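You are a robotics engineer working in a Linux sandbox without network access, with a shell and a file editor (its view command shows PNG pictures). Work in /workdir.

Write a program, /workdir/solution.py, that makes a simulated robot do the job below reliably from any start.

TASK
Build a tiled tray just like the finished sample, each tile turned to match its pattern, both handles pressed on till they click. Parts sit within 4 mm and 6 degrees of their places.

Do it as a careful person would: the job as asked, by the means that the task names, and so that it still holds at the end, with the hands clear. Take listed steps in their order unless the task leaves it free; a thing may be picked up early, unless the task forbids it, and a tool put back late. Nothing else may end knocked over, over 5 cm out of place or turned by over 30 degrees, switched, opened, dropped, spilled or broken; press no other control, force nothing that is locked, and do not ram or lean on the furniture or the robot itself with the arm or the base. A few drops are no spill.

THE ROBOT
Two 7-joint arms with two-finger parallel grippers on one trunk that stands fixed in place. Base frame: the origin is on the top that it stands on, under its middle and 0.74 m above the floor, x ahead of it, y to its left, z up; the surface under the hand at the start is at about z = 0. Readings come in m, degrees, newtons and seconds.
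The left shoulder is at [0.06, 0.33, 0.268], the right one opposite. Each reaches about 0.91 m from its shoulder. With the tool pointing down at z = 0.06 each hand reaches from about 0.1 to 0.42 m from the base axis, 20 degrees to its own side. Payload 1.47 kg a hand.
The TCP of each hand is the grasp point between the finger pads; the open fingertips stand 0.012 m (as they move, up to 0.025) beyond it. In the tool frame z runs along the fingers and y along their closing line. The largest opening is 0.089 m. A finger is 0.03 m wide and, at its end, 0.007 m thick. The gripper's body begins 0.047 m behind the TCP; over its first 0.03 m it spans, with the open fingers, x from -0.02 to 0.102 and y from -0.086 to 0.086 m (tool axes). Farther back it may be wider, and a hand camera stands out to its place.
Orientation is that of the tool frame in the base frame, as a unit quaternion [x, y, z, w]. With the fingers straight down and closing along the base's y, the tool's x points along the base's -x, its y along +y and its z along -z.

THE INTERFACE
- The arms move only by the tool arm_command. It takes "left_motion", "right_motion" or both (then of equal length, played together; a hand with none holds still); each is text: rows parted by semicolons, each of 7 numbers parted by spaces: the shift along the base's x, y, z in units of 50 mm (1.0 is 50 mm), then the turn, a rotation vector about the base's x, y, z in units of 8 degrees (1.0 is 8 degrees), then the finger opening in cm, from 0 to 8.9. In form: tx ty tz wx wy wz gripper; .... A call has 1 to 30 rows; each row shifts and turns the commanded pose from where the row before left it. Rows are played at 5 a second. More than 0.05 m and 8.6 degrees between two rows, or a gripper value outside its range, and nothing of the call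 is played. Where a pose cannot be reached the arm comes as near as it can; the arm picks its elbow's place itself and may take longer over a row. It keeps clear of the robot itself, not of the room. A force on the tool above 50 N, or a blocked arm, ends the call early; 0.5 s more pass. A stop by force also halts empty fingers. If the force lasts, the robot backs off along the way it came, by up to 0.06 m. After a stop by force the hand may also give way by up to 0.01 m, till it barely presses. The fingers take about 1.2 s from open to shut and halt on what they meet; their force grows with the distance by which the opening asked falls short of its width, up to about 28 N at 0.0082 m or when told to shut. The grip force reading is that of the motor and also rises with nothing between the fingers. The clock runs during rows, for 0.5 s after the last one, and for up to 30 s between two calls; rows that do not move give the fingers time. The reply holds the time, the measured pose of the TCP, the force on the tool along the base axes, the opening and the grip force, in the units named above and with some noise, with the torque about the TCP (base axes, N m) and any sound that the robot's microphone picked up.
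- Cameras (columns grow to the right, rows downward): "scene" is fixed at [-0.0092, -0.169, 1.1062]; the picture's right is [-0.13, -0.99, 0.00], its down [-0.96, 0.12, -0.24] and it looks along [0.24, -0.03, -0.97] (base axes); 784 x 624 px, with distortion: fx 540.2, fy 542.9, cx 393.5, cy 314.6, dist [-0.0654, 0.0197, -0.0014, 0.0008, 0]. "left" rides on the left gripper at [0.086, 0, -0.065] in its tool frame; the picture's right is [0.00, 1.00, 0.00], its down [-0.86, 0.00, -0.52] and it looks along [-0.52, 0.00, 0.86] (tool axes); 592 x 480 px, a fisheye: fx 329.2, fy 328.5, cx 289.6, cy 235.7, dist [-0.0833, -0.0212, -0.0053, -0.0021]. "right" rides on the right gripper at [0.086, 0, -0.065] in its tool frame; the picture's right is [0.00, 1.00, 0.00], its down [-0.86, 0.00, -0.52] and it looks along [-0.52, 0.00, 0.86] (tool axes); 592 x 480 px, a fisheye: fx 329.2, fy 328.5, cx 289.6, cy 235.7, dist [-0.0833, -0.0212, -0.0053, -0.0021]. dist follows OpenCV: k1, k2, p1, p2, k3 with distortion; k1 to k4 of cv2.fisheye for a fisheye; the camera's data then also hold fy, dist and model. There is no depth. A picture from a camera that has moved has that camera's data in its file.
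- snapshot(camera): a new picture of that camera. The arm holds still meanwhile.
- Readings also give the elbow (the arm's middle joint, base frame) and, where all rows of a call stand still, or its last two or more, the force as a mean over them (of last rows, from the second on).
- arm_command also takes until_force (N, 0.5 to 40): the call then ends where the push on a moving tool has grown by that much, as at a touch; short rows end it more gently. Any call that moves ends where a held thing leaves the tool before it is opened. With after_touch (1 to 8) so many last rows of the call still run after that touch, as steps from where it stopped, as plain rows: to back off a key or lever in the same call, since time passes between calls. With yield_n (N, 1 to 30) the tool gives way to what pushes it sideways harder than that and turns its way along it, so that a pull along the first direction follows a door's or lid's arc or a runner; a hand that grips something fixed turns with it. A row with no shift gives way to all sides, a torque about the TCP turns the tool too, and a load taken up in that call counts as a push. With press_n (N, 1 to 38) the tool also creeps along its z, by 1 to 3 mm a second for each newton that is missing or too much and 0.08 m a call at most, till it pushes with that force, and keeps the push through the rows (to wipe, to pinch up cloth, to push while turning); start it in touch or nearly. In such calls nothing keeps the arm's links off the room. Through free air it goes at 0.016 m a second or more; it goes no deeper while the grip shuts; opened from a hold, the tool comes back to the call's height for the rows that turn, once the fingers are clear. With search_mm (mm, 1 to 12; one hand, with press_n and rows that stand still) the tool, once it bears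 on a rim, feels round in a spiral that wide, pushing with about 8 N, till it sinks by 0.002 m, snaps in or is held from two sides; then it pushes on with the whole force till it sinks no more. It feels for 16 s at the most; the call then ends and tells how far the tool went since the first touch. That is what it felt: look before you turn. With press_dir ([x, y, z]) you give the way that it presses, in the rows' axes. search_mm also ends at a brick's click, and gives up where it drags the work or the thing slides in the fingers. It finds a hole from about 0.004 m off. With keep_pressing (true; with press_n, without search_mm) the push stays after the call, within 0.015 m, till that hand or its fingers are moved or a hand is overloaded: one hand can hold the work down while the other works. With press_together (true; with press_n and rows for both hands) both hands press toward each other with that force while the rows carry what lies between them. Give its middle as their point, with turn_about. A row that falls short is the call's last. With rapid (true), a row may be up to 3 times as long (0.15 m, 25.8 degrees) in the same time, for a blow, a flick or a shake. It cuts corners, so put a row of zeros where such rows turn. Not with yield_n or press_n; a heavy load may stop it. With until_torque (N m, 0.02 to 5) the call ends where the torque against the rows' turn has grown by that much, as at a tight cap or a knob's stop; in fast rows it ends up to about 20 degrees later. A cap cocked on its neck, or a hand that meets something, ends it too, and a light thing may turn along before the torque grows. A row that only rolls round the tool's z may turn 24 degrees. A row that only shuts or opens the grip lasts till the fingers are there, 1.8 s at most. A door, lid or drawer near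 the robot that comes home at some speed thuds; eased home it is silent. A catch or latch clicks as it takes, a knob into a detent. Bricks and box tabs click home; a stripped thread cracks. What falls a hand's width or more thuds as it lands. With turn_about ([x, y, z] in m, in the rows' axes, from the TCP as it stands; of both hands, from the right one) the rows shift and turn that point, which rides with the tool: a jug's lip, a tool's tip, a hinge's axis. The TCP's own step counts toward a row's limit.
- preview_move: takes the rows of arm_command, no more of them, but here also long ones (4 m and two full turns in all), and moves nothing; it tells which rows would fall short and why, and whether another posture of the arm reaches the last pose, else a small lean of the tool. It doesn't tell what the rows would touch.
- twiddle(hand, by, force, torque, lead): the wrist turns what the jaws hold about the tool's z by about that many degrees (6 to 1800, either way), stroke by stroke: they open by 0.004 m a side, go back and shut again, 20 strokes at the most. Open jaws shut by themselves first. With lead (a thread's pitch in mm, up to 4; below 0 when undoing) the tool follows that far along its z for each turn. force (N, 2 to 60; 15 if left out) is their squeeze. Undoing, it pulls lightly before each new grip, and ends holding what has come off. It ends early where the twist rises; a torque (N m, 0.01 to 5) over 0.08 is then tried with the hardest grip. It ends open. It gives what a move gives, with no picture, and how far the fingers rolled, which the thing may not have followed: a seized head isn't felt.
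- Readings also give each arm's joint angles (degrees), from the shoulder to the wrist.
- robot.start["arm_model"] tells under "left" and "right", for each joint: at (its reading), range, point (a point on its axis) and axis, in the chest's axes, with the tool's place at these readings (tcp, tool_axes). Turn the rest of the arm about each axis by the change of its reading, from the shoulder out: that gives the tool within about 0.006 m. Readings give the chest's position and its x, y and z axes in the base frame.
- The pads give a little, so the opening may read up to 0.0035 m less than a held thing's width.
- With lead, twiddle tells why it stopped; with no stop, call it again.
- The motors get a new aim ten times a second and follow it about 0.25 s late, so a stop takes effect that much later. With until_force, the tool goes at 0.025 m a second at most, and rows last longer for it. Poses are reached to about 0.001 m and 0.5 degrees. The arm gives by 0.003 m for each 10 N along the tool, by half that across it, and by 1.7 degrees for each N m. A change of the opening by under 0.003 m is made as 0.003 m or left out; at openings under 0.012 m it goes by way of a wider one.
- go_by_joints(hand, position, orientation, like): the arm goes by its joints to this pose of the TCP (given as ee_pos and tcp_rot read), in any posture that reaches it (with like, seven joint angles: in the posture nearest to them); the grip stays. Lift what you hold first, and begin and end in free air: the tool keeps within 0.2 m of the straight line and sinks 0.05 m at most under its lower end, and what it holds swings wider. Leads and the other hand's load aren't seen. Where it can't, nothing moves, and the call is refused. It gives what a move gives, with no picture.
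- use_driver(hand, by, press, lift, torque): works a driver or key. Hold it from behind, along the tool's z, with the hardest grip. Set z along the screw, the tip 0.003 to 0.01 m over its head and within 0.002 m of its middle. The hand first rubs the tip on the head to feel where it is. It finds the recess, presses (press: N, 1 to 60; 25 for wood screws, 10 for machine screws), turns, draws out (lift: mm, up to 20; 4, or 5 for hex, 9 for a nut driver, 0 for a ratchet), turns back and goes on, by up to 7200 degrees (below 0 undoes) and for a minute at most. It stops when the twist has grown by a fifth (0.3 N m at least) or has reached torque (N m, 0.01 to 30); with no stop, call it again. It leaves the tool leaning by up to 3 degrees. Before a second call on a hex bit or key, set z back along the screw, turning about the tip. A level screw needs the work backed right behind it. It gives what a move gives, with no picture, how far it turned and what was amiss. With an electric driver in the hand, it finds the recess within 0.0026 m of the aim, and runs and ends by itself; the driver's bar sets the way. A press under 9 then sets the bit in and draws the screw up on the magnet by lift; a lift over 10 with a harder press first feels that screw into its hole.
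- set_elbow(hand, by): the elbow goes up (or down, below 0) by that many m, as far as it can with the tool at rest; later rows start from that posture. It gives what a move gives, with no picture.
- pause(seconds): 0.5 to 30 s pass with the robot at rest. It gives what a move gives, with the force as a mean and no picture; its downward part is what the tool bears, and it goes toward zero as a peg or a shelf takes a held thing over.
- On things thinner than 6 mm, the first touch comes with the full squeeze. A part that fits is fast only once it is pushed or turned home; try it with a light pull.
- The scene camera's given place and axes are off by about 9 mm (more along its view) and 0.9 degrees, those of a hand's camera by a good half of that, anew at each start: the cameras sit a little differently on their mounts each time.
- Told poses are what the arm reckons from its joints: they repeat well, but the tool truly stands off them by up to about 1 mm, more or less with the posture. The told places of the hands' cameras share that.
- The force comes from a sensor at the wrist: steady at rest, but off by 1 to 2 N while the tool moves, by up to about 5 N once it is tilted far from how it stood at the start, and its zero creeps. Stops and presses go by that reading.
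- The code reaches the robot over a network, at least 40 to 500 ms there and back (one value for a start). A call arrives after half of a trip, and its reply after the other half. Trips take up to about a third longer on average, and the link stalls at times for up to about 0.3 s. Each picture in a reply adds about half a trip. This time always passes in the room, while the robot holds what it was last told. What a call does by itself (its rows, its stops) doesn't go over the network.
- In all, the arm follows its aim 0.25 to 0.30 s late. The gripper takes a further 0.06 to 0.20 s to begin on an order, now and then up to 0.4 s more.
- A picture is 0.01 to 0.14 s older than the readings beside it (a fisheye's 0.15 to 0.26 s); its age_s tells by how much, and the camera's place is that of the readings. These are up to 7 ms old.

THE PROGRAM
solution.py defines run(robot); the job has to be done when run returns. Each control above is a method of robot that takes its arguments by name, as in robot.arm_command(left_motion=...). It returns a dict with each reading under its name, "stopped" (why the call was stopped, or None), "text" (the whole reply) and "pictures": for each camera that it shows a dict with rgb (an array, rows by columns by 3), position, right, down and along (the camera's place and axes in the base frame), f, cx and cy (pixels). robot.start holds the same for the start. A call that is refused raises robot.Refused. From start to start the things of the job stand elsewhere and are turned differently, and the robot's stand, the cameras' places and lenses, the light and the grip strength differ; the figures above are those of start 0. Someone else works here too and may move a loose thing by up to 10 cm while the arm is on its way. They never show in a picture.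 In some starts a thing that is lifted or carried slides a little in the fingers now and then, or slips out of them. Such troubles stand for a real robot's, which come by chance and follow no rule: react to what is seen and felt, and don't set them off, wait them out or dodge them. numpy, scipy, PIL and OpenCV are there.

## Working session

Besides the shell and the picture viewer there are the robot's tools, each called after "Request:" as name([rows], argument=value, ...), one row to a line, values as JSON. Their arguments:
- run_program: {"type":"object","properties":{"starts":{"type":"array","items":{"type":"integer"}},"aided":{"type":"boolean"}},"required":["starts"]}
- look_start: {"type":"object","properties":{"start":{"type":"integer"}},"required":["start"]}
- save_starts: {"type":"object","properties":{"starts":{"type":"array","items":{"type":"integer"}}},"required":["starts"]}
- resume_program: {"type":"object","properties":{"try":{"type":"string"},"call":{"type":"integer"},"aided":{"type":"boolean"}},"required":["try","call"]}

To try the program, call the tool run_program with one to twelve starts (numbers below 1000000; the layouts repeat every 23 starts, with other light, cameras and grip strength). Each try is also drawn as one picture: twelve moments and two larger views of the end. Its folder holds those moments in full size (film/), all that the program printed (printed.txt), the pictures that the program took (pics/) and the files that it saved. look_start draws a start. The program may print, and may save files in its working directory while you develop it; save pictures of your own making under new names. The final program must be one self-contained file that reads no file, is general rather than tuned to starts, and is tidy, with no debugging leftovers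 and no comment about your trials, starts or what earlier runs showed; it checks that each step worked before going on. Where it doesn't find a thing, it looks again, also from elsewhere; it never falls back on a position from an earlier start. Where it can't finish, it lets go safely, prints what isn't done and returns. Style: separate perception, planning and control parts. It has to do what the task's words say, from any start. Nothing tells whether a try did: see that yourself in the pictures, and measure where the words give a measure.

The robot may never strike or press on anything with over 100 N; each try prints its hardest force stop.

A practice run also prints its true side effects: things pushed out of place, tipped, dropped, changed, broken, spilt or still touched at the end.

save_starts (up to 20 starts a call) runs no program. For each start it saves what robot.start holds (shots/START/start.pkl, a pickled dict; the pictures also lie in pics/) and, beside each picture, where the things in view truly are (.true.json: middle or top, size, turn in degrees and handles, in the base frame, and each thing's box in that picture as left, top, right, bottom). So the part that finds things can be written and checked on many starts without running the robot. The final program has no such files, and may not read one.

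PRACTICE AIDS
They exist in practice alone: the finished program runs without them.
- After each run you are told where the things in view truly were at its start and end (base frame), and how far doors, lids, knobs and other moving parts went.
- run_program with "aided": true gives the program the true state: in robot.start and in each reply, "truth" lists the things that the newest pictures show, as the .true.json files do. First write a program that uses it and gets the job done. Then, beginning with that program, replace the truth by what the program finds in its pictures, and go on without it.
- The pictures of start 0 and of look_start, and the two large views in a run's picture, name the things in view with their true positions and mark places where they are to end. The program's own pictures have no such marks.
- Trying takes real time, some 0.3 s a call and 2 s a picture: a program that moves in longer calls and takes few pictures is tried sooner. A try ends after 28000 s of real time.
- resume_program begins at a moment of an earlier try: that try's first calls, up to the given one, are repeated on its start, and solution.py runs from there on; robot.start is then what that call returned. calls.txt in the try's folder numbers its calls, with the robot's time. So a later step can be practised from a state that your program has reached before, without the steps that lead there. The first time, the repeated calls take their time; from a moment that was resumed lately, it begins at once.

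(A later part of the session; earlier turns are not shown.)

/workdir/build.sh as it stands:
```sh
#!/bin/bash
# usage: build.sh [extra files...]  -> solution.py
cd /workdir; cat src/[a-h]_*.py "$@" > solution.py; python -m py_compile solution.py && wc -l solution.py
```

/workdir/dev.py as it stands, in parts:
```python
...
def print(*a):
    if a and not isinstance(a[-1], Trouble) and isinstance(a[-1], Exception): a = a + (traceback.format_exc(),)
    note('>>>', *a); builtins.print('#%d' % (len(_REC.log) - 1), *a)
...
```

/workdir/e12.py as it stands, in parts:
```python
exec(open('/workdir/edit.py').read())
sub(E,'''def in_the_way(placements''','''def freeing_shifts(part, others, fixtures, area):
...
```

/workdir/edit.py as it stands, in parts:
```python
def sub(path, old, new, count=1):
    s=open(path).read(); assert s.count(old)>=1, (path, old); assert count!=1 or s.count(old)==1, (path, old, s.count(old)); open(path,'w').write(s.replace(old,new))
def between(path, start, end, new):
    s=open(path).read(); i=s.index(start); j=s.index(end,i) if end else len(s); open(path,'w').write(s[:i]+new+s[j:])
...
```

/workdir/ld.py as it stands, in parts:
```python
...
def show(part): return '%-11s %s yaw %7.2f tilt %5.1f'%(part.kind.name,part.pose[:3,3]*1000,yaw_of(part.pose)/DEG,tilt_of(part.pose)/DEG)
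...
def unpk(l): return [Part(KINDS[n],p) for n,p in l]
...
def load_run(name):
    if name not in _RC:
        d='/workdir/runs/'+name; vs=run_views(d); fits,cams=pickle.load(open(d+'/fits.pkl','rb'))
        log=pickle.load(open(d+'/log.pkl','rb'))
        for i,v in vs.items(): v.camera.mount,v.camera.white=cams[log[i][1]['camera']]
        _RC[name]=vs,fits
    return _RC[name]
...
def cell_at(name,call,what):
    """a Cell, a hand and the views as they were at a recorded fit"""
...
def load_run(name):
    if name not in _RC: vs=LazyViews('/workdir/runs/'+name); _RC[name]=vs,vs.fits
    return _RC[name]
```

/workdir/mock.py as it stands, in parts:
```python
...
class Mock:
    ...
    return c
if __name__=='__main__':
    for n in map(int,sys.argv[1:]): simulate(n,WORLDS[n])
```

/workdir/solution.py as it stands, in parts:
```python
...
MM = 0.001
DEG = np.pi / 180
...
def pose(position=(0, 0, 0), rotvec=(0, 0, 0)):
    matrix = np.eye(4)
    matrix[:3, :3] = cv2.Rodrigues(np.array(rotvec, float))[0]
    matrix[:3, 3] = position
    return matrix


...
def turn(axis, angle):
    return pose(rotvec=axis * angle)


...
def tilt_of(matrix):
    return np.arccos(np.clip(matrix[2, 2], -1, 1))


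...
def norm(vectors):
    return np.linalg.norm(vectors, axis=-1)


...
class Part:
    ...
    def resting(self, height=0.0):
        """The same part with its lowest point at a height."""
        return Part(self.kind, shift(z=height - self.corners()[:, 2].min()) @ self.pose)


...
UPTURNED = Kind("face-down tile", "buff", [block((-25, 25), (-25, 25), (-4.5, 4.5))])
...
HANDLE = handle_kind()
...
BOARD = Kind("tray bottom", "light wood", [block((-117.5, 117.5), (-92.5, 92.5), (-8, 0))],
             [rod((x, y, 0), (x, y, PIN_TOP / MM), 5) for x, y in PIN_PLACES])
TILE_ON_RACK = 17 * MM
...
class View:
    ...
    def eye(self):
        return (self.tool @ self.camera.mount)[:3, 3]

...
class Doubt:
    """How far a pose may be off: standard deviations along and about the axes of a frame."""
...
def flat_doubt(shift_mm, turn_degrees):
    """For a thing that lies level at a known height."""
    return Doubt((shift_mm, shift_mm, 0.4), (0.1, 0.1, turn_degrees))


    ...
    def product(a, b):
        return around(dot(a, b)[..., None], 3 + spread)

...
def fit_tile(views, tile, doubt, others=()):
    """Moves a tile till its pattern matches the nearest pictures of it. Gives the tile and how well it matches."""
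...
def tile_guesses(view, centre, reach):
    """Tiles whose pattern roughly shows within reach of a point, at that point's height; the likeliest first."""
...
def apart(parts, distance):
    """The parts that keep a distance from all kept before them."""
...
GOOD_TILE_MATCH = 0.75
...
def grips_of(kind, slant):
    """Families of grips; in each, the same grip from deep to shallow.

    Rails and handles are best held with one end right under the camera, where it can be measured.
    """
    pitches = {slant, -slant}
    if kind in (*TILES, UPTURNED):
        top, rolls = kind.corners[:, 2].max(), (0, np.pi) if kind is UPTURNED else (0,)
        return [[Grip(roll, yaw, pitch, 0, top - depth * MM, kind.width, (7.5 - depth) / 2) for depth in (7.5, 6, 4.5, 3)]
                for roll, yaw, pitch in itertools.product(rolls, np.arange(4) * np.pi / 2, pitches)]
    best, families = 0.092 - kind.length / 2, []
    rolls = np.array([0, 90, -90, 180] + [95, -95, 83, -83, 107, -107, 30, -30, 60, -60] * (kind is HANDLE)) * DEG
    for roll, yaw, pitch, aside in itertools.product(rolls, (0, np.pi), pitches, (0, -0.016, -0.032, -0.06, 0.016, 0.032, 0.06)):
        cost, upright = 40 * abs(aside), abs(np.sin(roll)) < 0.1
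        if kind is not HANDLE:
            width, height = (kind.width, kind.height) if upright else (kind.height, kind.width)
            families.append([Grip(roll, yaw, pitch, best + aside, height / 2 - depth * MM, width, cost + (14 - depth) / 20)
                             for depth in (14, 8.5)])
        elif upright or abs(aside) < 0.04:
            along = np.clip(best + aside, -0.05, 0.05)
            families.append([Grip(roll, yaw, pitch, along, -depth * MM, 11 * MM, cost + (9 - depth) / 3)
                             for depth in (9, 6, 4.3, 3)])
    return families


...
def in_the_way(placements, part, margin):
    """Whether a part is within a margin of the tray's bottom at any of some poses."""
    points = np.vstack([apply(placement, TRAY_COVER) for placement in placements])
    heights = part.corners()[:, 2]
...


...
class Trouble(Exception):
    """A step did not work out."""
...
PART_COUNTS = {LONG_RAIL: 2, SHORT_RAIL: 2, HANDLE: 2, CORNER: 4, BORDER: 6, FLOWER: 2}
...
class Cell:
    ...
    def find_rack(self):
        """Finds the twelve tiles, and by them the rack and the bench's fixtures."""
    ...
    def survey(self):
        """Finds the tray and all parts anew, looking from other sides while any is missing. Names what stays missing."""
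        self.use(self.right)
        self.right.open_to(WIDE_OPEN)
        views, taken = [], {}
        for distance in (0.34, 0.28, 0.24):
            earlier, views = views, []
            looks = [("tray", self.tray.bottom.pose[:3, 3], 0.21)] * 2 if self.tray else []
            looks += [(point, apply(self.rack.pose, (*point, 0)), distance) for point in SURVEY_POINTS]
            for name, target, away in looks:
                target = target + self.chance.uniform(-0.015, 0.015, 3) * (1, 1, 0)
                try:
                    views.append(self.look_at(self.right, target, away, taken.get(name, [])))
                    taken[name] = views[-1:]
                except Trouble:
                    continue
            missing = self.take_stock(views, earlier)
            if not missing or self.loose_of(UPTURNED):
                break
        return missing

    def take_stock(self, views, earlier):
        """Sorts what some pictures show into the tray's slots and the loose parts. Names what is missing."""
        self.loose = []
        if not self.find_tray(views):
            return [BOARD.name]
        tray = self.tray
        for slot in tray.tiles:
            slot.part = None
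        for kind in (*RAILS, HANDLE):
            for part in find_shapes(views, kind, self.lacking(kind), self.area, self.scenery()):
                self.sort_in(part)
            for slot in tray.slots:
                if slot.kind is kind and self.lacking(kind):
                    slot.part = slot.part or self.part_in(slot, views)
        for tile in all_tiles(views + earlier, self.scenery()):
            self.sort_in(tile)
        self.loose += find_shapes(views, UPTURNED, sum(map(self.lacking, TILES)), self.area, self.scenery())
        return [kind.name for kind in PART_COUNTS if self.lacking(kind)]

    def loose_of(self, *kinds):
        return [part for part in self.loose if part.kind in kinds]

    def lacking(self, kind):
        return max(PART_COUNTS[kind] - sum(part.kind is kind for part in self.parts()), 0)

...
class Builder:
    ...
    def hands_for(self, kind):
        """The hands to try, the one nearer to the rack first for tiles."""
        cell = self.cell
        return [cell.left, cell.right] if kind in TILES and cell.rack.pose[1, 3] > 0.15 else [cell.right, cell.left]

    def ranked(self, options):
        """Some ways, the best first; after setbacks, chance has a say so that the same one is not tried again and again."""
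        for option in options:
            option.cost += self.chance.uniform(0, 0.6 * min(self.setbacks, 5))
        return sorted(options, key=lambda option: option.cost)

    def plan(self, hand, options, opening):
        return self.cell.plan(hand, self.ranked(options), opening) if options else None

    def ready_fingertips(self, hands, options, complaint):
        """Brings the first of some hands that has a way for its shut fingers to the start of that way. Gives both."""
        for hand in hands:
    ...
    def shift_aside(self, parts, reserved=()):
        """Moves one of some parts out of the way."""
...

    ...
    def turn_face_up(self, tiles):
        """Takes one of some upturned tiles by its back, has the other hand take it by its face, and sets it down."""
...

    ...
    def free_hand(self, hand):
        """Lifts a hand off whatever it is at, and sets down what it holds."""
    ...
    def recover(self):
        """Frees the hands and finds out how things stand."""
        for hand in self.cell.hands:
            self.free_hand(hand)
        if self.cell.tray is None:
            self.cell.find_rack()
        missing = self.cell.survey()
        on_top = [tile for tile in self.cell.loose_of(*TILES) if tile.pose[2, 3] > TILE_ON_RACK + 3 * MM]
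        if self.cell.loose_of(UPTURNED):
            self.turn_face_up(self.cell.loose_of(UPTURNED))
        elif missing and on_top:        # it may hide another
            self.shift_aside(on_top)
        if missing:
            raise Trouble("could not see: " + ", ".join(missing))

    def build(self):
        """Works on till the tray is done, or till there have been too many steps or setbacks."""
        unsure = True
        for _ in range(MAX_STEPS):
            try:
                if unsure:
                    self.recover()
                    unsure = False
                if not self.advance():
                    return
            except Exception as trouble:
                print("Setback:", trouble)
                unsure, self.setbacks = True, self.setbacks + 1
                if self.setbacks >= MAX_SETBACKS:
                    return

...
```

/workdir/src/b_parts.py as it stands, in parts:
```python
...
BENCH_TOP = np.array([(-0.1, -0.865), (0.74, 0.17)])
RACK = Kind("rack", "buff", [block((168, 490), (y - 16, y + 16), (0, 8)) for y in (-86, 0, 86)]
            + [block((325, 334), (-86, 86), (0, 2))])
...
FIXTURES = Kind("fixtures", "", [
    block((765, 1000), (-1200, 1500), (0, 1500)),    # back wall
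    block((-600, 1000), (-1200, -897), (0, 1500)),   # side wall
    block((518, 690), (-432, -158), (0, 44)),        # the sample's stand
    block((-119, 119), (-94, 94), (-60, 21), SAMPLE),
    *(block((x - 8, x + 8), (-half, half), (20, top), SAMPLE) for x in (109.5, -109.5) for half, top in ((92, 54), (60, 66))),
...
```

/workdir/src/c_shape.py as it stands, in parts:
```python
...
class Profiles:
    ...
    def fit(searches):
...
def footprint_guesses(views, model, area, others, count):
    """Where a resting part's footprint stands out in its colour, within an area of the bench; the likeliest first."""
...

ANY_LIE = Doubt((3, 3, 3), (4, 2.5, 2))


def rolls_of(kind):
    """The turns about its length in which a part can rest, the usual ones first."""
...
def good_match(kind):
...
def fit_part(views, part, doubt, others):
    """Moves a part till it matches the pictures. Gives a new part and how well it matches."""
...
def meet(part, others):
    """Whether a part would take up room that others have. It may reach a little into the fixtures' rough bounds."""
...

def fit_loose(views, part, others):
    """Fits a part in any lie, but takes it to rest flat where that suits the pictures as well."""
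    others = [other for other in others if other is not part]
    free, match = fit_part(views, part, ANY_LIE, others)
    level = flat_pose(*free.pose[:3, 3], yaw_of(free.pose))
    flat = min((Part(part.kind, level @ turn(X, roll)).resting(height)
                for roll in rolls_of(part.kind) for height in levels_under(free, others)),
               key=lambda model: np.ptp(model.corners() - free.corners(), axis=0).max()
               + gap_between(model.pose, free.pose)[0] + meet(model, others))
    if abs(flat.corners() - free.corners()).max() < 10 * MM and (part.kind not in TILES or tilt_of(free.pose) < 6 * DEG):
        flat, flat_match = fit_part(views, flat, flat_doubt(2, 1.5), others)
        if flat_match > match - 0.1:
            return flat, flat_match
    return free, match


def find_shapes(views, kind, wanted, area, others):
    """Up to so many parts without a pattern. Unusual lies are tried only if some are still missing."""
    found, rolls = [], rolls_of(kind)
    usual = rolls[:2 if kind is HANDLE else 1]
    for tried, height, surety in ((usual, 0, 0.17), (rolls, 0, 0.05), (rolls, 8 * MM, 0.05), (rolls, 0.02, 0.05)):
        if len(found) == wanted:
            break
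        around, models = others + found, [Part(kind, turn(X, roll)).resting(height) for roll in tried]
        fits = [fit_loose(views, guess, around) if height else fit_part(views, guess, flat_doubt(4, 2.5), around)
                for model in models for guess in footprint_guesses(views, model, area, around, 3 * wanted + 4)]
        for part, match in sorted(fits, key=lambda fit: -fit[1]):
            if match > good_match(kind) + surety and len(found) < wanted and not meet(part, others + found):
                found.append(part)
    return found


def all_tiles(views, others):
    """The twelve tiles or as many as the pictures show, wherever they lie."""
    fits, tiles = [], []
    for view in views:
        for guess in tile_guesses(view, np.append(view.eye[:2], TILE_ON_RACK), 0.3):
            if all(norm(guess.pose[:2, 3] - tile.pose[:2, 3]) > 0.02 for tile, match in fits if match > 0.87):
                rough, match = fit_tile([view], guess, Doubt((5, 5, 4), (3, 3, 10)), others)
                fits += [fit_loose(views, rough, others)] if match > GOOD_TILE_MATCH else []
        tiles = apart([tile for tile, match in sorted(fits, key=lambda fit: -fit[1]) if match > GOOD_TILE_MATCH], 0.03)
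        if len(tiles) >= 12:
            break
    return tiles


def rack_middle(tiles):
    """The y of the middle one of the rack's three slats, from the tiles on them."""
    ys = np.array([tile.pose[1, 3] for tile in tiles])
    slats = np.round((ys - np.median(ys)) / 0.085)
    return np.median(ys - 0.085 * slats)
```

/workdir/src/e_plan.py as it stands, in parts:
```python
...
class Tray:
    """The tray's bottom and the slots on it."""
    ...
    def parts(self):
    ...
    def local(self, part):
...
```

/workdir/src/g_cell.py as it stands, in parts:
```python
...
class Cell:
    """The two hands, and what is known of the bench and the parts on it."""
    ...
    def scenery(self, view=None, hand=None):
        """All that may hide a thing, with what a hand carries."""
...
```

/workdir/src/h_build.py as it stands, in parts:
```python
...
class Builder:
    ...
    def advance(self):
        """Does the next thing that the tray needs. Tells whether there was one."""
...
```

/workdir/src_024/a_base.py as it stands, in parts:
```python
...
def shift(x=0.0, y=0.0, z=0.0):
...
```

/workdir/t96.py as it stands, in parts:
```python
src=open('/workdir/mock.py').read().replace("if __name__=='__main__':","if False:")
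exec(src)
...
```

```bash
cd /workdir && cp -r src src_026 && cat > e13.py <<'EOF'
exec(open('/workdir/edit.py').read())
sub(S,'''ANY_LIE = Doubt((3, 3, 3), (4, 2.5, 2))
''','''ANY_LIE = Doubt((3, 3, 3), (4, 2.5, 2))
ON_A_HEAP = Doubt((10, 3, 3), (4, 3, 2))    # where a part ends shows poorly against others
LEANING = Doubt((5, 5, 6), (15, 15, 10))
''')
sub(S,'''def fit_loose(views, part, others):
    """Fits a part in any lie, but takes it to rest flat where that suits the pictures as well."""
    others = [other for other in others if other is not part]
    free, match = fit_part(views, part, ANY_LIE, others)
''','''def fit_leaning(views, tile, others):
    """Fits a tile that may lean steeply. Till its slant is known, what it leans on would seem to hide it."""
    return fit_tile(views, fit_tile(views, tile, LEANING)[0], LEANING, others)


def fit_loose(views, part, others):
    """Fits a part in any lie, but takes it to rest flat where that suits the pictures as well."""
    others = [other for other in others if other is not part]
    free, match = fit_part(views, part, ANY_LIE, others)
    if part.kind in TILES and (tilt_of(free.pose) > 6 * DEG or match < GOOD_TILE_MATCH):
        leaning, leaning_match = fit_leaning(views, free, others)
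        if leaning_match > max(match - 0.03, GOOD_TILE_MATCH):
            free, match = leaning, leaning_match
''')
between(S,'def find_shapes(','def rack_middle(','''def find_shapes(views, kind, wanted, area, others):
    """Up to so many parts without a pattern. Unusual lies are tried only if some are still missing."""
    found, rolls = [], rolls_of(kind)
    usual, propped = (rolls[:2], np.array([0, 95, 145]) * DEG) if kind is HANDLE else (rolls[:1], rolls)
    for tried, height, surety in ((usual, 0, 0.17), (rolls, 0, 0.05), (propped, 8 * MM, 0.05), (propped, 0.02, 0.05)):
        if len(found) == wanted:
            break
        around, models = others + found, [Part(kind, turn(X, roll)).resting(height) for roll in tried]
        fits = [fit_loose(views, fit_part(views, guess, ON_A_HEAP, around)[0], around) if height
                else fit_part(views, guess, flat_doubt(4, 2.5), around)
                for model in models for guess in footprint_guesses(views, model, area, around, 3 * wanted + 4)]
        for part, match in sorted(fits, key=lambda fit: -fit[1]):
            if match > good_match(kind) + surety and len(found) < wanted and not meet(part, others + found):
                found.append(part)
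    return found


def all_tiles(views, others):
    """The twelve tiles or as many as the pictures show, wherever they lie. Leaning ones are looked for last."""
    fits, tiles = [], []
    guesses_in = functools.lru_cache(None)(lambda view: tile_guesses(view, np.append(view.eye[:2], TILE_ON_RACK), 0.3))
    for leaning, view in itertools.product((False, True), views):
        for guess in guesses_in(view):
            if all(norm(guess.pose[:2, 3] - tile.pose[:2, 3]) > 0.02 for tile, match in fits if match > 0.87):
                rough, match = (fit_tile([view], guess, LEANING) if leaning
                                else fit_tile([view], guess, Doubt((5, 5, 4), (3, 3, 10)), others))
                fits += [fit_loose(views, rough, others)] if match > GOOD_TILE_MATCH else []
        tiles = apart([tile for tile, match in sorted(fits, key=lambda fit: -fit[1]) if match > GOOD_TILE_MATCH], 0.03)
        if len(tiles) >= 12:
            break
    return tiles


''')
sub(E,'[95, -95, 83, -83, 107, -107, 30, -30, 60, -60] * (kind is HANDLE)) * DEG','[95, -95, 83, -83, 107, -107, 30, -30, 60, -60, 143, -143] * (kind is HANDLE)) * DEG')
sub(G,'''Names what stays missing."""''','''Gives the missing kinds."""''')
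sub(G,'''            if not missing or self.loose_of(UPTURNED):
''','''            if not missing or self.loose_of(UPTURNED) or (set(missing) <= set(TILES) and self.covering()):
''')
sub(G,'''Names what is missing."""''','''Gives the missing kinds."""''')
sub(G,'return [BOARD.name]','return [BOARD]')
sub(G,'return [kind.name for kind in PART_COUNTS if self.lacking(kind)]','return [kind for kind in PART_COUNTS if self.lacking(kind)]')
sub(G,'''    def lacking(self, kind):''','''    def covering(self):
        """The loose parts that may lie on a tile and hide it."""
        return [part for part in self.loose if (part.pose[2, 3] > TILE_ON_RACK + 3 * MM if part.kind in TILES
                                                else in_the_way([self.tray.bottom.pose], part, 0))]

    def lacking(self, kind):''')
between(H,'''        for hand in self.cell.hands:
            self.free_hand(hand)
        if self.cell.tray is None:''','    def build(self):','''        cell = self.cell
        for hand in cell.hands:
            self.free_hand(hand)
        if cell.tray is None:
            cell.find_rack()
        missing = cell.survey()
        if cell.loose_of(UPTURNED):
            self.turn_face_up(cell.loose_of(UPTURNED))
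        elif missing and cell.covering():
            self.shift_aside(cell.covering())
        if missing:
            raise Trouble("could not see: " + ", ".join(kind.name for kind in missing))

''')
EOF
cat edit.py; python e13.py && sed -i "s/'missing %s\\\\n' % r + /'missing %s\\\\n' % [k.name for k in r] + /" dev.py && grep -n "missing %s" dev.py | cut -c1-140 && diff src_026/c_shape.py src/c_shape.py | head -20; ./build.sh; grep -n "def find_shapes\|def all_tiles\|def rack_middle\|def build" solution.py
cat > t101.py <<'EOF'
exec(open('/workdir/ld.py').read())
for a in sys.argv[1:]:
    run,calls=a.split(':')
    for call in map(int,calls.split(',')):
        vs,fits=load_run(run); call=min((c for n,c,f in fits if n=='take_stock'),key=lambda c:abs(c-call))
        c,h,views=cell_at(run,call,'take_stock'); t=time.time(); m=c.take_stock(views,[])
        print(run,call,'missing',[k.name for k in m],'%.0fs'%(time.time()-t),'|',' | '.join(show(p) for p in c.loose if (p.kind in TILES and (tilt_of(p.pose)>3*DEG or abs(p.pose[2,3]-.017)>.003)) or p in c.covering()),flush=True)
EOF
timeout 560 python t101.py 026_start77:828,848,868,889 026_start91:569,589,610,650,691 > o1.txt 2>&1 & timeout 560 python t101.py 026_start80:181,201,221,379,399,420,441,491,511,551,571,639 > o2.txt 2>&1; wait; cat o1.txt o2.txt
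```

```text
def sub(path, old, new, count=1):
    s=open(path).read(); assert s.count(old)>=1, (path, old); assert count!=1 or s.count(old)==1, (path, old, s.count(old)); open(path,'w').write(s.replace(old,new))
def between(path, start, end, new):
    s=open(path).read(); i=s.index(start); j=s.index(end,i) if end else len(s); open(path,'w').write(s[:i]+new+s[j:])
A,B,C,S,D,E,F,G,H=['/workdir/src/%s.py'%n for n in 'a_base b_parts c_see c_shape d_arm e_plan f_hand g_cell h_build'.split()]
51:_trace(Cell, 'take_stock', lambda c, r, s, *a: 'missing %s\n' % [k.name for k in r] + '\n'.join('          ' + ('loose ' if p in s.loose 
162a163,164
> ON_A_HEAP = Doubt((10, 3, 3), (4, 3, 2))    # where a part ends shows poorly against others
> LEANING = Doubt((5, 5, 6), (15, 15, 10))
208a211,215
> def fit_leaning(views, tile, others):
>     """Fits a tile that may lean steeply. Till its slant is known, what it leans on would seem to hide it."""
>     return fit_tile(views, fit_tile(views, tile, LEANING)[0], LEANING, others)
> 
> 
212a220,223
>     if part.kind in TILES and (tilt_of(free.pose) > 6 * DEG or match < GOOD_TILE_MATCH):
>         leaning, leaning_match = fit_leaning(views, free, others)
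>         if leaning_match > max(match - 0.03, GOOD_TILE_MATCH):
>             free, match = leaning, leaning_match
228,229c239,240
<     usual = rolls[:2 if kind is HANDLE else 1]
<     for tried, height, surety in ((usual, 0, 0.17), (rolls, 0, 0.05), (rolls, 8 * MM, 0.05), (rolls, 0.02, 0.05)):
---
>     usual, propped = (rolls[:2], np.array([0, 95, 145]) * DEG) if kind is HANDLE else (rolls[:1], rolls)
>     for tried, height, surety in ((usual, 0, 0.17), (rolls, 0, 0.05), (propped, 8 * MM, 0.05), (propped, 0.02, 0.05)):
2536 solution.py
802:def find_shapes(views, kind, wanted, area, others):
819:def all_tiles(views, others):
835:def rack_middle(tiles):
2492:    def build(self):
026_start77 828 missing [] 57s | handle      [326.55 -55.02  27.9 ] yaw   87.00 tilt 146.3
026_start77 848 missing [] 45s | handle      [326.35 -55.12  28.19] yaw   86.93 tilt 146.4
026_start77 868 missing [] 39s | handle      [326.56 -54.91  27.7 ] yaw   86.97 tilt 146.7
026_start77 888 missing [] 55s | handle      [326.74 -54.75  27.98] yaw   87.06 tilt 146.4
026_start91 569 missing ['border tile'] 115s | short rail  [ 346.29 -339.76   32.73] yaw    7.39 tilt   5.5
026_start91 589 missing ['border tile'] 115s | short rail  [ 345.53 -339.77   29.75] yaw    7.47 tilt   7.6
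026_start80 181 missing [] 32s | corner tile [388.67 123.04  30.32] yaw    1.52 tilt  42.4
026_start80 201 missing [] 38s | corner tile [388.39 122.84  31.06] yaw    1.70 tilt  42.2
026_start80 221 missing [] 27s | corner tile [388.28 122.95  30.46] yaw  -12.33 tilt  30.4
026_start80 379 missing [] 48s | border tile [355.28 -60.26  22.94] yaw  -80.20 tilt  39.9 | corner tile [620.43 332.14   9.1 ] yaw   97.64 tilt   0.0
026_start80 399 missing [] 31s | border tile [355.13 -60.54  22.55] yaw  -80.09 tilt  39.7 | corner tile [620.79 331.96   8.8 ] yaw   97.67 tilt   0.0
026_start80 420 missing [] 48s | border tile [355.26 -60.17  22.91] yaw  -79.99 tilt  40.0 | corner tile [620.56 332.03   8.91] yaw   97.63 tilt   0.1
026_start80 441 missing [] 45s | border tile [354.08 -59.12  20.64] yaw  -80.39 tilt  39.7 | corner tile [620.03 332.31   9.13] yaw   97.59 tilt   0.0
026_start80 491 missing [] 48s | border tile [355.09 -60.5   22.16] yaw  -80.11 tilt  39.9 | corner tile [620.01 332.01   9.4 ] yaw   97.56 tilt   0.0
026_start80 511 missing [] 29s | border tile [356.7  -62.56  27.9 ] yaw  -73.82 tilt  21.1 | corner tile [620.65 331.63   9.18] yaw   97.54 tilt   0.1
026_start80 551 missing [] 29s | border tile [355.3  -60.86  22.28] yaw  -80.51 tilt  39.6 | corner tile [620.28 331.91   9.15] yaw   97.61 tilt   0.0
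026_start80 571 missing ['corner tile'] 56s | border tile [354.42 -57.88  11.99] yaw  -80.17 tilt  14.1
026_start80 639 missing [] 28s | border tile [354.85 -60.8   22.88] yaw  -80.11 tilt  39.1 | corner tile [619.97 331.45   9.56] yaw   97.62 tilt   0.1
```

```bash
cd /workdir && cat > t102.py <<'EOF'
exec(open('/workdir/ld.py').read())
vs,fits=load_run('026_start80')
for call,looks in ((461,(466,468)),(571,(574,576)),(639,(643,)),(241,(246,))):
    c,h,views=cell_at('026_start80',call,'take_stock'); oth=[o for o in c.scenery() if o.kind not in TILES]
    nxt=[f for n,cc,f in fits if n=='take_stock' and cc>call][0]
    spot=(.389,.124) if call<250 else (.356,-.062)
    for p in unpk(nxt['scenery']):
        if p.kind in TILES and norm(p.pose[:2,3]-spot)<.03:
            for l in looks:
                l=min(vs.where,key=lambda k:abs(k-l)); q,m=fit_loose([vs[l]],p,oth); print(call,l,show(p),'->',show(q)[11:],'%.2f'%m,flush=True)
EOF
cat > t103.py <<'EOF'
src=open('/workdir/mock.py').read().replace("if __name__=='__main__':","if False:")
real=open('/workdir/ld.py').read()
exec(real)
c0,h,views=cell_at('026_start77',848,'take_stock'); c0.take_stock(views,[]); saved=pickle.dumps(([(p.kind.name,p.pose) for p in c0.tray.parts()],[(p.kind.name,p.pose) for p in c0.loose],c0.rack.pose))
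exec(src)
tp,lo,rp=pickle.loads(saved); tp,lo=unpk(tp),unpk(lo)
M=Mock(77%23); c=M.cell=Cell(M); ry=rp[1,3]; c.fixtures,c.rack,c.area=[Part(FIXTURES,shift(y=ry))],Part(RACK,rp),BENCH_TOP+(0,ry)
c.tray=Tray(tp[0]); c.loose=lo
for p in tp[1:]: min((s for s in c.tray.slots if s.kind is p.kind),key=lambda s:norm(s.place[:3,3]-c.tray.local(p)[:3,3])).part=p
for hh in c.hands: hh.camera.calibrated=True
b=Builder(c); t=time.time()
for i in range(4):
    b.advance(); print(M.out,[show(p) for p in c.loose],'%.0f'%(time.time()-t),flush=True)
EOF
(timeout 300 python t102.py; timeout 200 python t101.py 025_start69:330,400,450 024_start78:300 024_start74:447) > o1.txt 2>&1 & timeout 400 python t103.py > o2.txt 2>&1; wait; cat o1.txt o2.txt
```

```text
461 466 border tile [355.96 -63.67  26.41] yaw  -79.24 tilt  25.0 ->  [355.95 -60.43  21.94] yaw  -79.92 tilt  40.0 0.97
461 468 border tile [355.96 -63.67  26.41] yaw  -79.24 tilt  25.0 ->  [355.06 -60.14  21.18] yaw  -80.53 tilt  39.8 0.85
571 574 border tile [354.56 -57.88  12.97] yaw  -79.86 tilt  12.1 ->  [354.54 -58.07  13.63] yaw  -80.81 tilt  12.3 -0.15
571 576 border tile [354.56 -57.88  12.97] yaw  -79.86 tilt  12.1 ->  [356.25 -59.47  14.04] yaw  -79.29 tilt  11.8 -0.03
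025_start69 330 missing [] 22s | 
025_start69 404 missing [] 19s | 
025_start69 452 missing [] 21s | flower tile [ 369.11 -289.62    8.81] yaw   49.58 tilt   0.0
024_start78 388 missing ['corner tile'] 59s | flower tile [312.6  112.12  21.01] yaw  -33.49 tilt  24.5
024_start74 447 missing [] 19s | 
['h/3', 'v'] ['handle      [ 440.   -344.36    8.91] yaw   -2.16 tilt 180.0'] 1
Traceback (most recent call last):
  File "/workdir/t103.py", line 13, in <module>
    b.advance(); print(M.out,[show(p) for p in c.loose],'%.0f'%(time.time()-t),flush=True)
    ~~~~~~~~~^^
  File "/workdir/src/h_build.py", line 502, in advance
    self.fill(empty[0])
    ~~~~~~~~~^^^^^^^^^^
  File "/workdir/src/h_build.py", line 251, in fill
    self.turn_upright(holder, grips) if holder is hand else self.pass_on(holder, grips)
    ~~~~~~~~~~~~~~~~~^^^^^^^^^^^^^^^
  File "/workdir/src/h_build.py", line 182, in turn_upright
    self.pass_on(hand, between)
    ~~~~~~~~~~~~^^^^^^^^^^^^^^^
  File "<string>", line 47, in w
  File "/workdir/src/h_build.py", line 159, in pass_on
    raise Trouble(f"a {kind.name} cannot be passed from hand to hand")
Trouble: a handle cannot be passed from hand to hand
```

```bash
cd /workdir && grep -E "take_stock" runs/024_start78/trace.txt | head -8; ./build.sh && awk 'length>130 {print FILENAME": "FNR": "length}' solution.py; python - <<'EOF'
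import ast,re,collections
s=open('/workdir/solution.py').read(); t=ast.parse(s)
words=collections.Counter(re.findall(r'\w+',s)); names=set()
for n in ast.walk(t):
    if isinstance(n,(ast.FunctionDef,ast.ClassDef)): names.add(n.name)
    if isinstance(n,ast.Name) and isinstance(n.ctx,ast.Store): names.add(n.id)
    if isinstance(n,ast.Attribute) and isinstance(n.ctx,ast.Store): names.add(n.attr)
print('unused:',[n for n in names if words[n]<2])
print(re.findall(r'.*(?:open\(|pickle|TEST|truth|debug|start \d).*',s))
EOF
timeout 200 python mock.py 3 14 > o1.txt 2>&1 & timeout 200 python mock.py 20 9 > o2.txt 2>&1; wait; cat o1.txt o2.txt
```

```text
       take_stock <g missing []
       take_stock <g missing []
       take_stock <g missing ['corner tile']
       take_stock <g missing ['corner tile']
       take_stock <g missing []
       take_stock <g missing []
2536 solution.py
unused: ['run']
[]
 3 ry 0.25 cal7 l SLIDE[5. 2.] l C cal7 B B C C B B C B/14 F F B/14 v B > > > s > > > s h h/4 <> <> P P | calls 424 high 0.23 34s
14 ry 0.05 cal7 l SLIDE[ 2. -3.] l/17 c b b c c b b c b f f b > > > s > > > s h <> <> h <> <> P P | calls 418 high 0.29 35s
20 ry -0.16 cal7 l l v SLIDE[ -8. -10.] l c b b c c b b c b f f b/14 > > > s > > > s h h P P | calls 402 high 0.14 25s
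 9 ry 0.25 cal7 l SLIDE[-1.  0.] l F cal7 v C B B C C B B C B/14 F F B/14 v B > > > s > > > s h h <> <> P P | calls 442 high 0.23 34s
```

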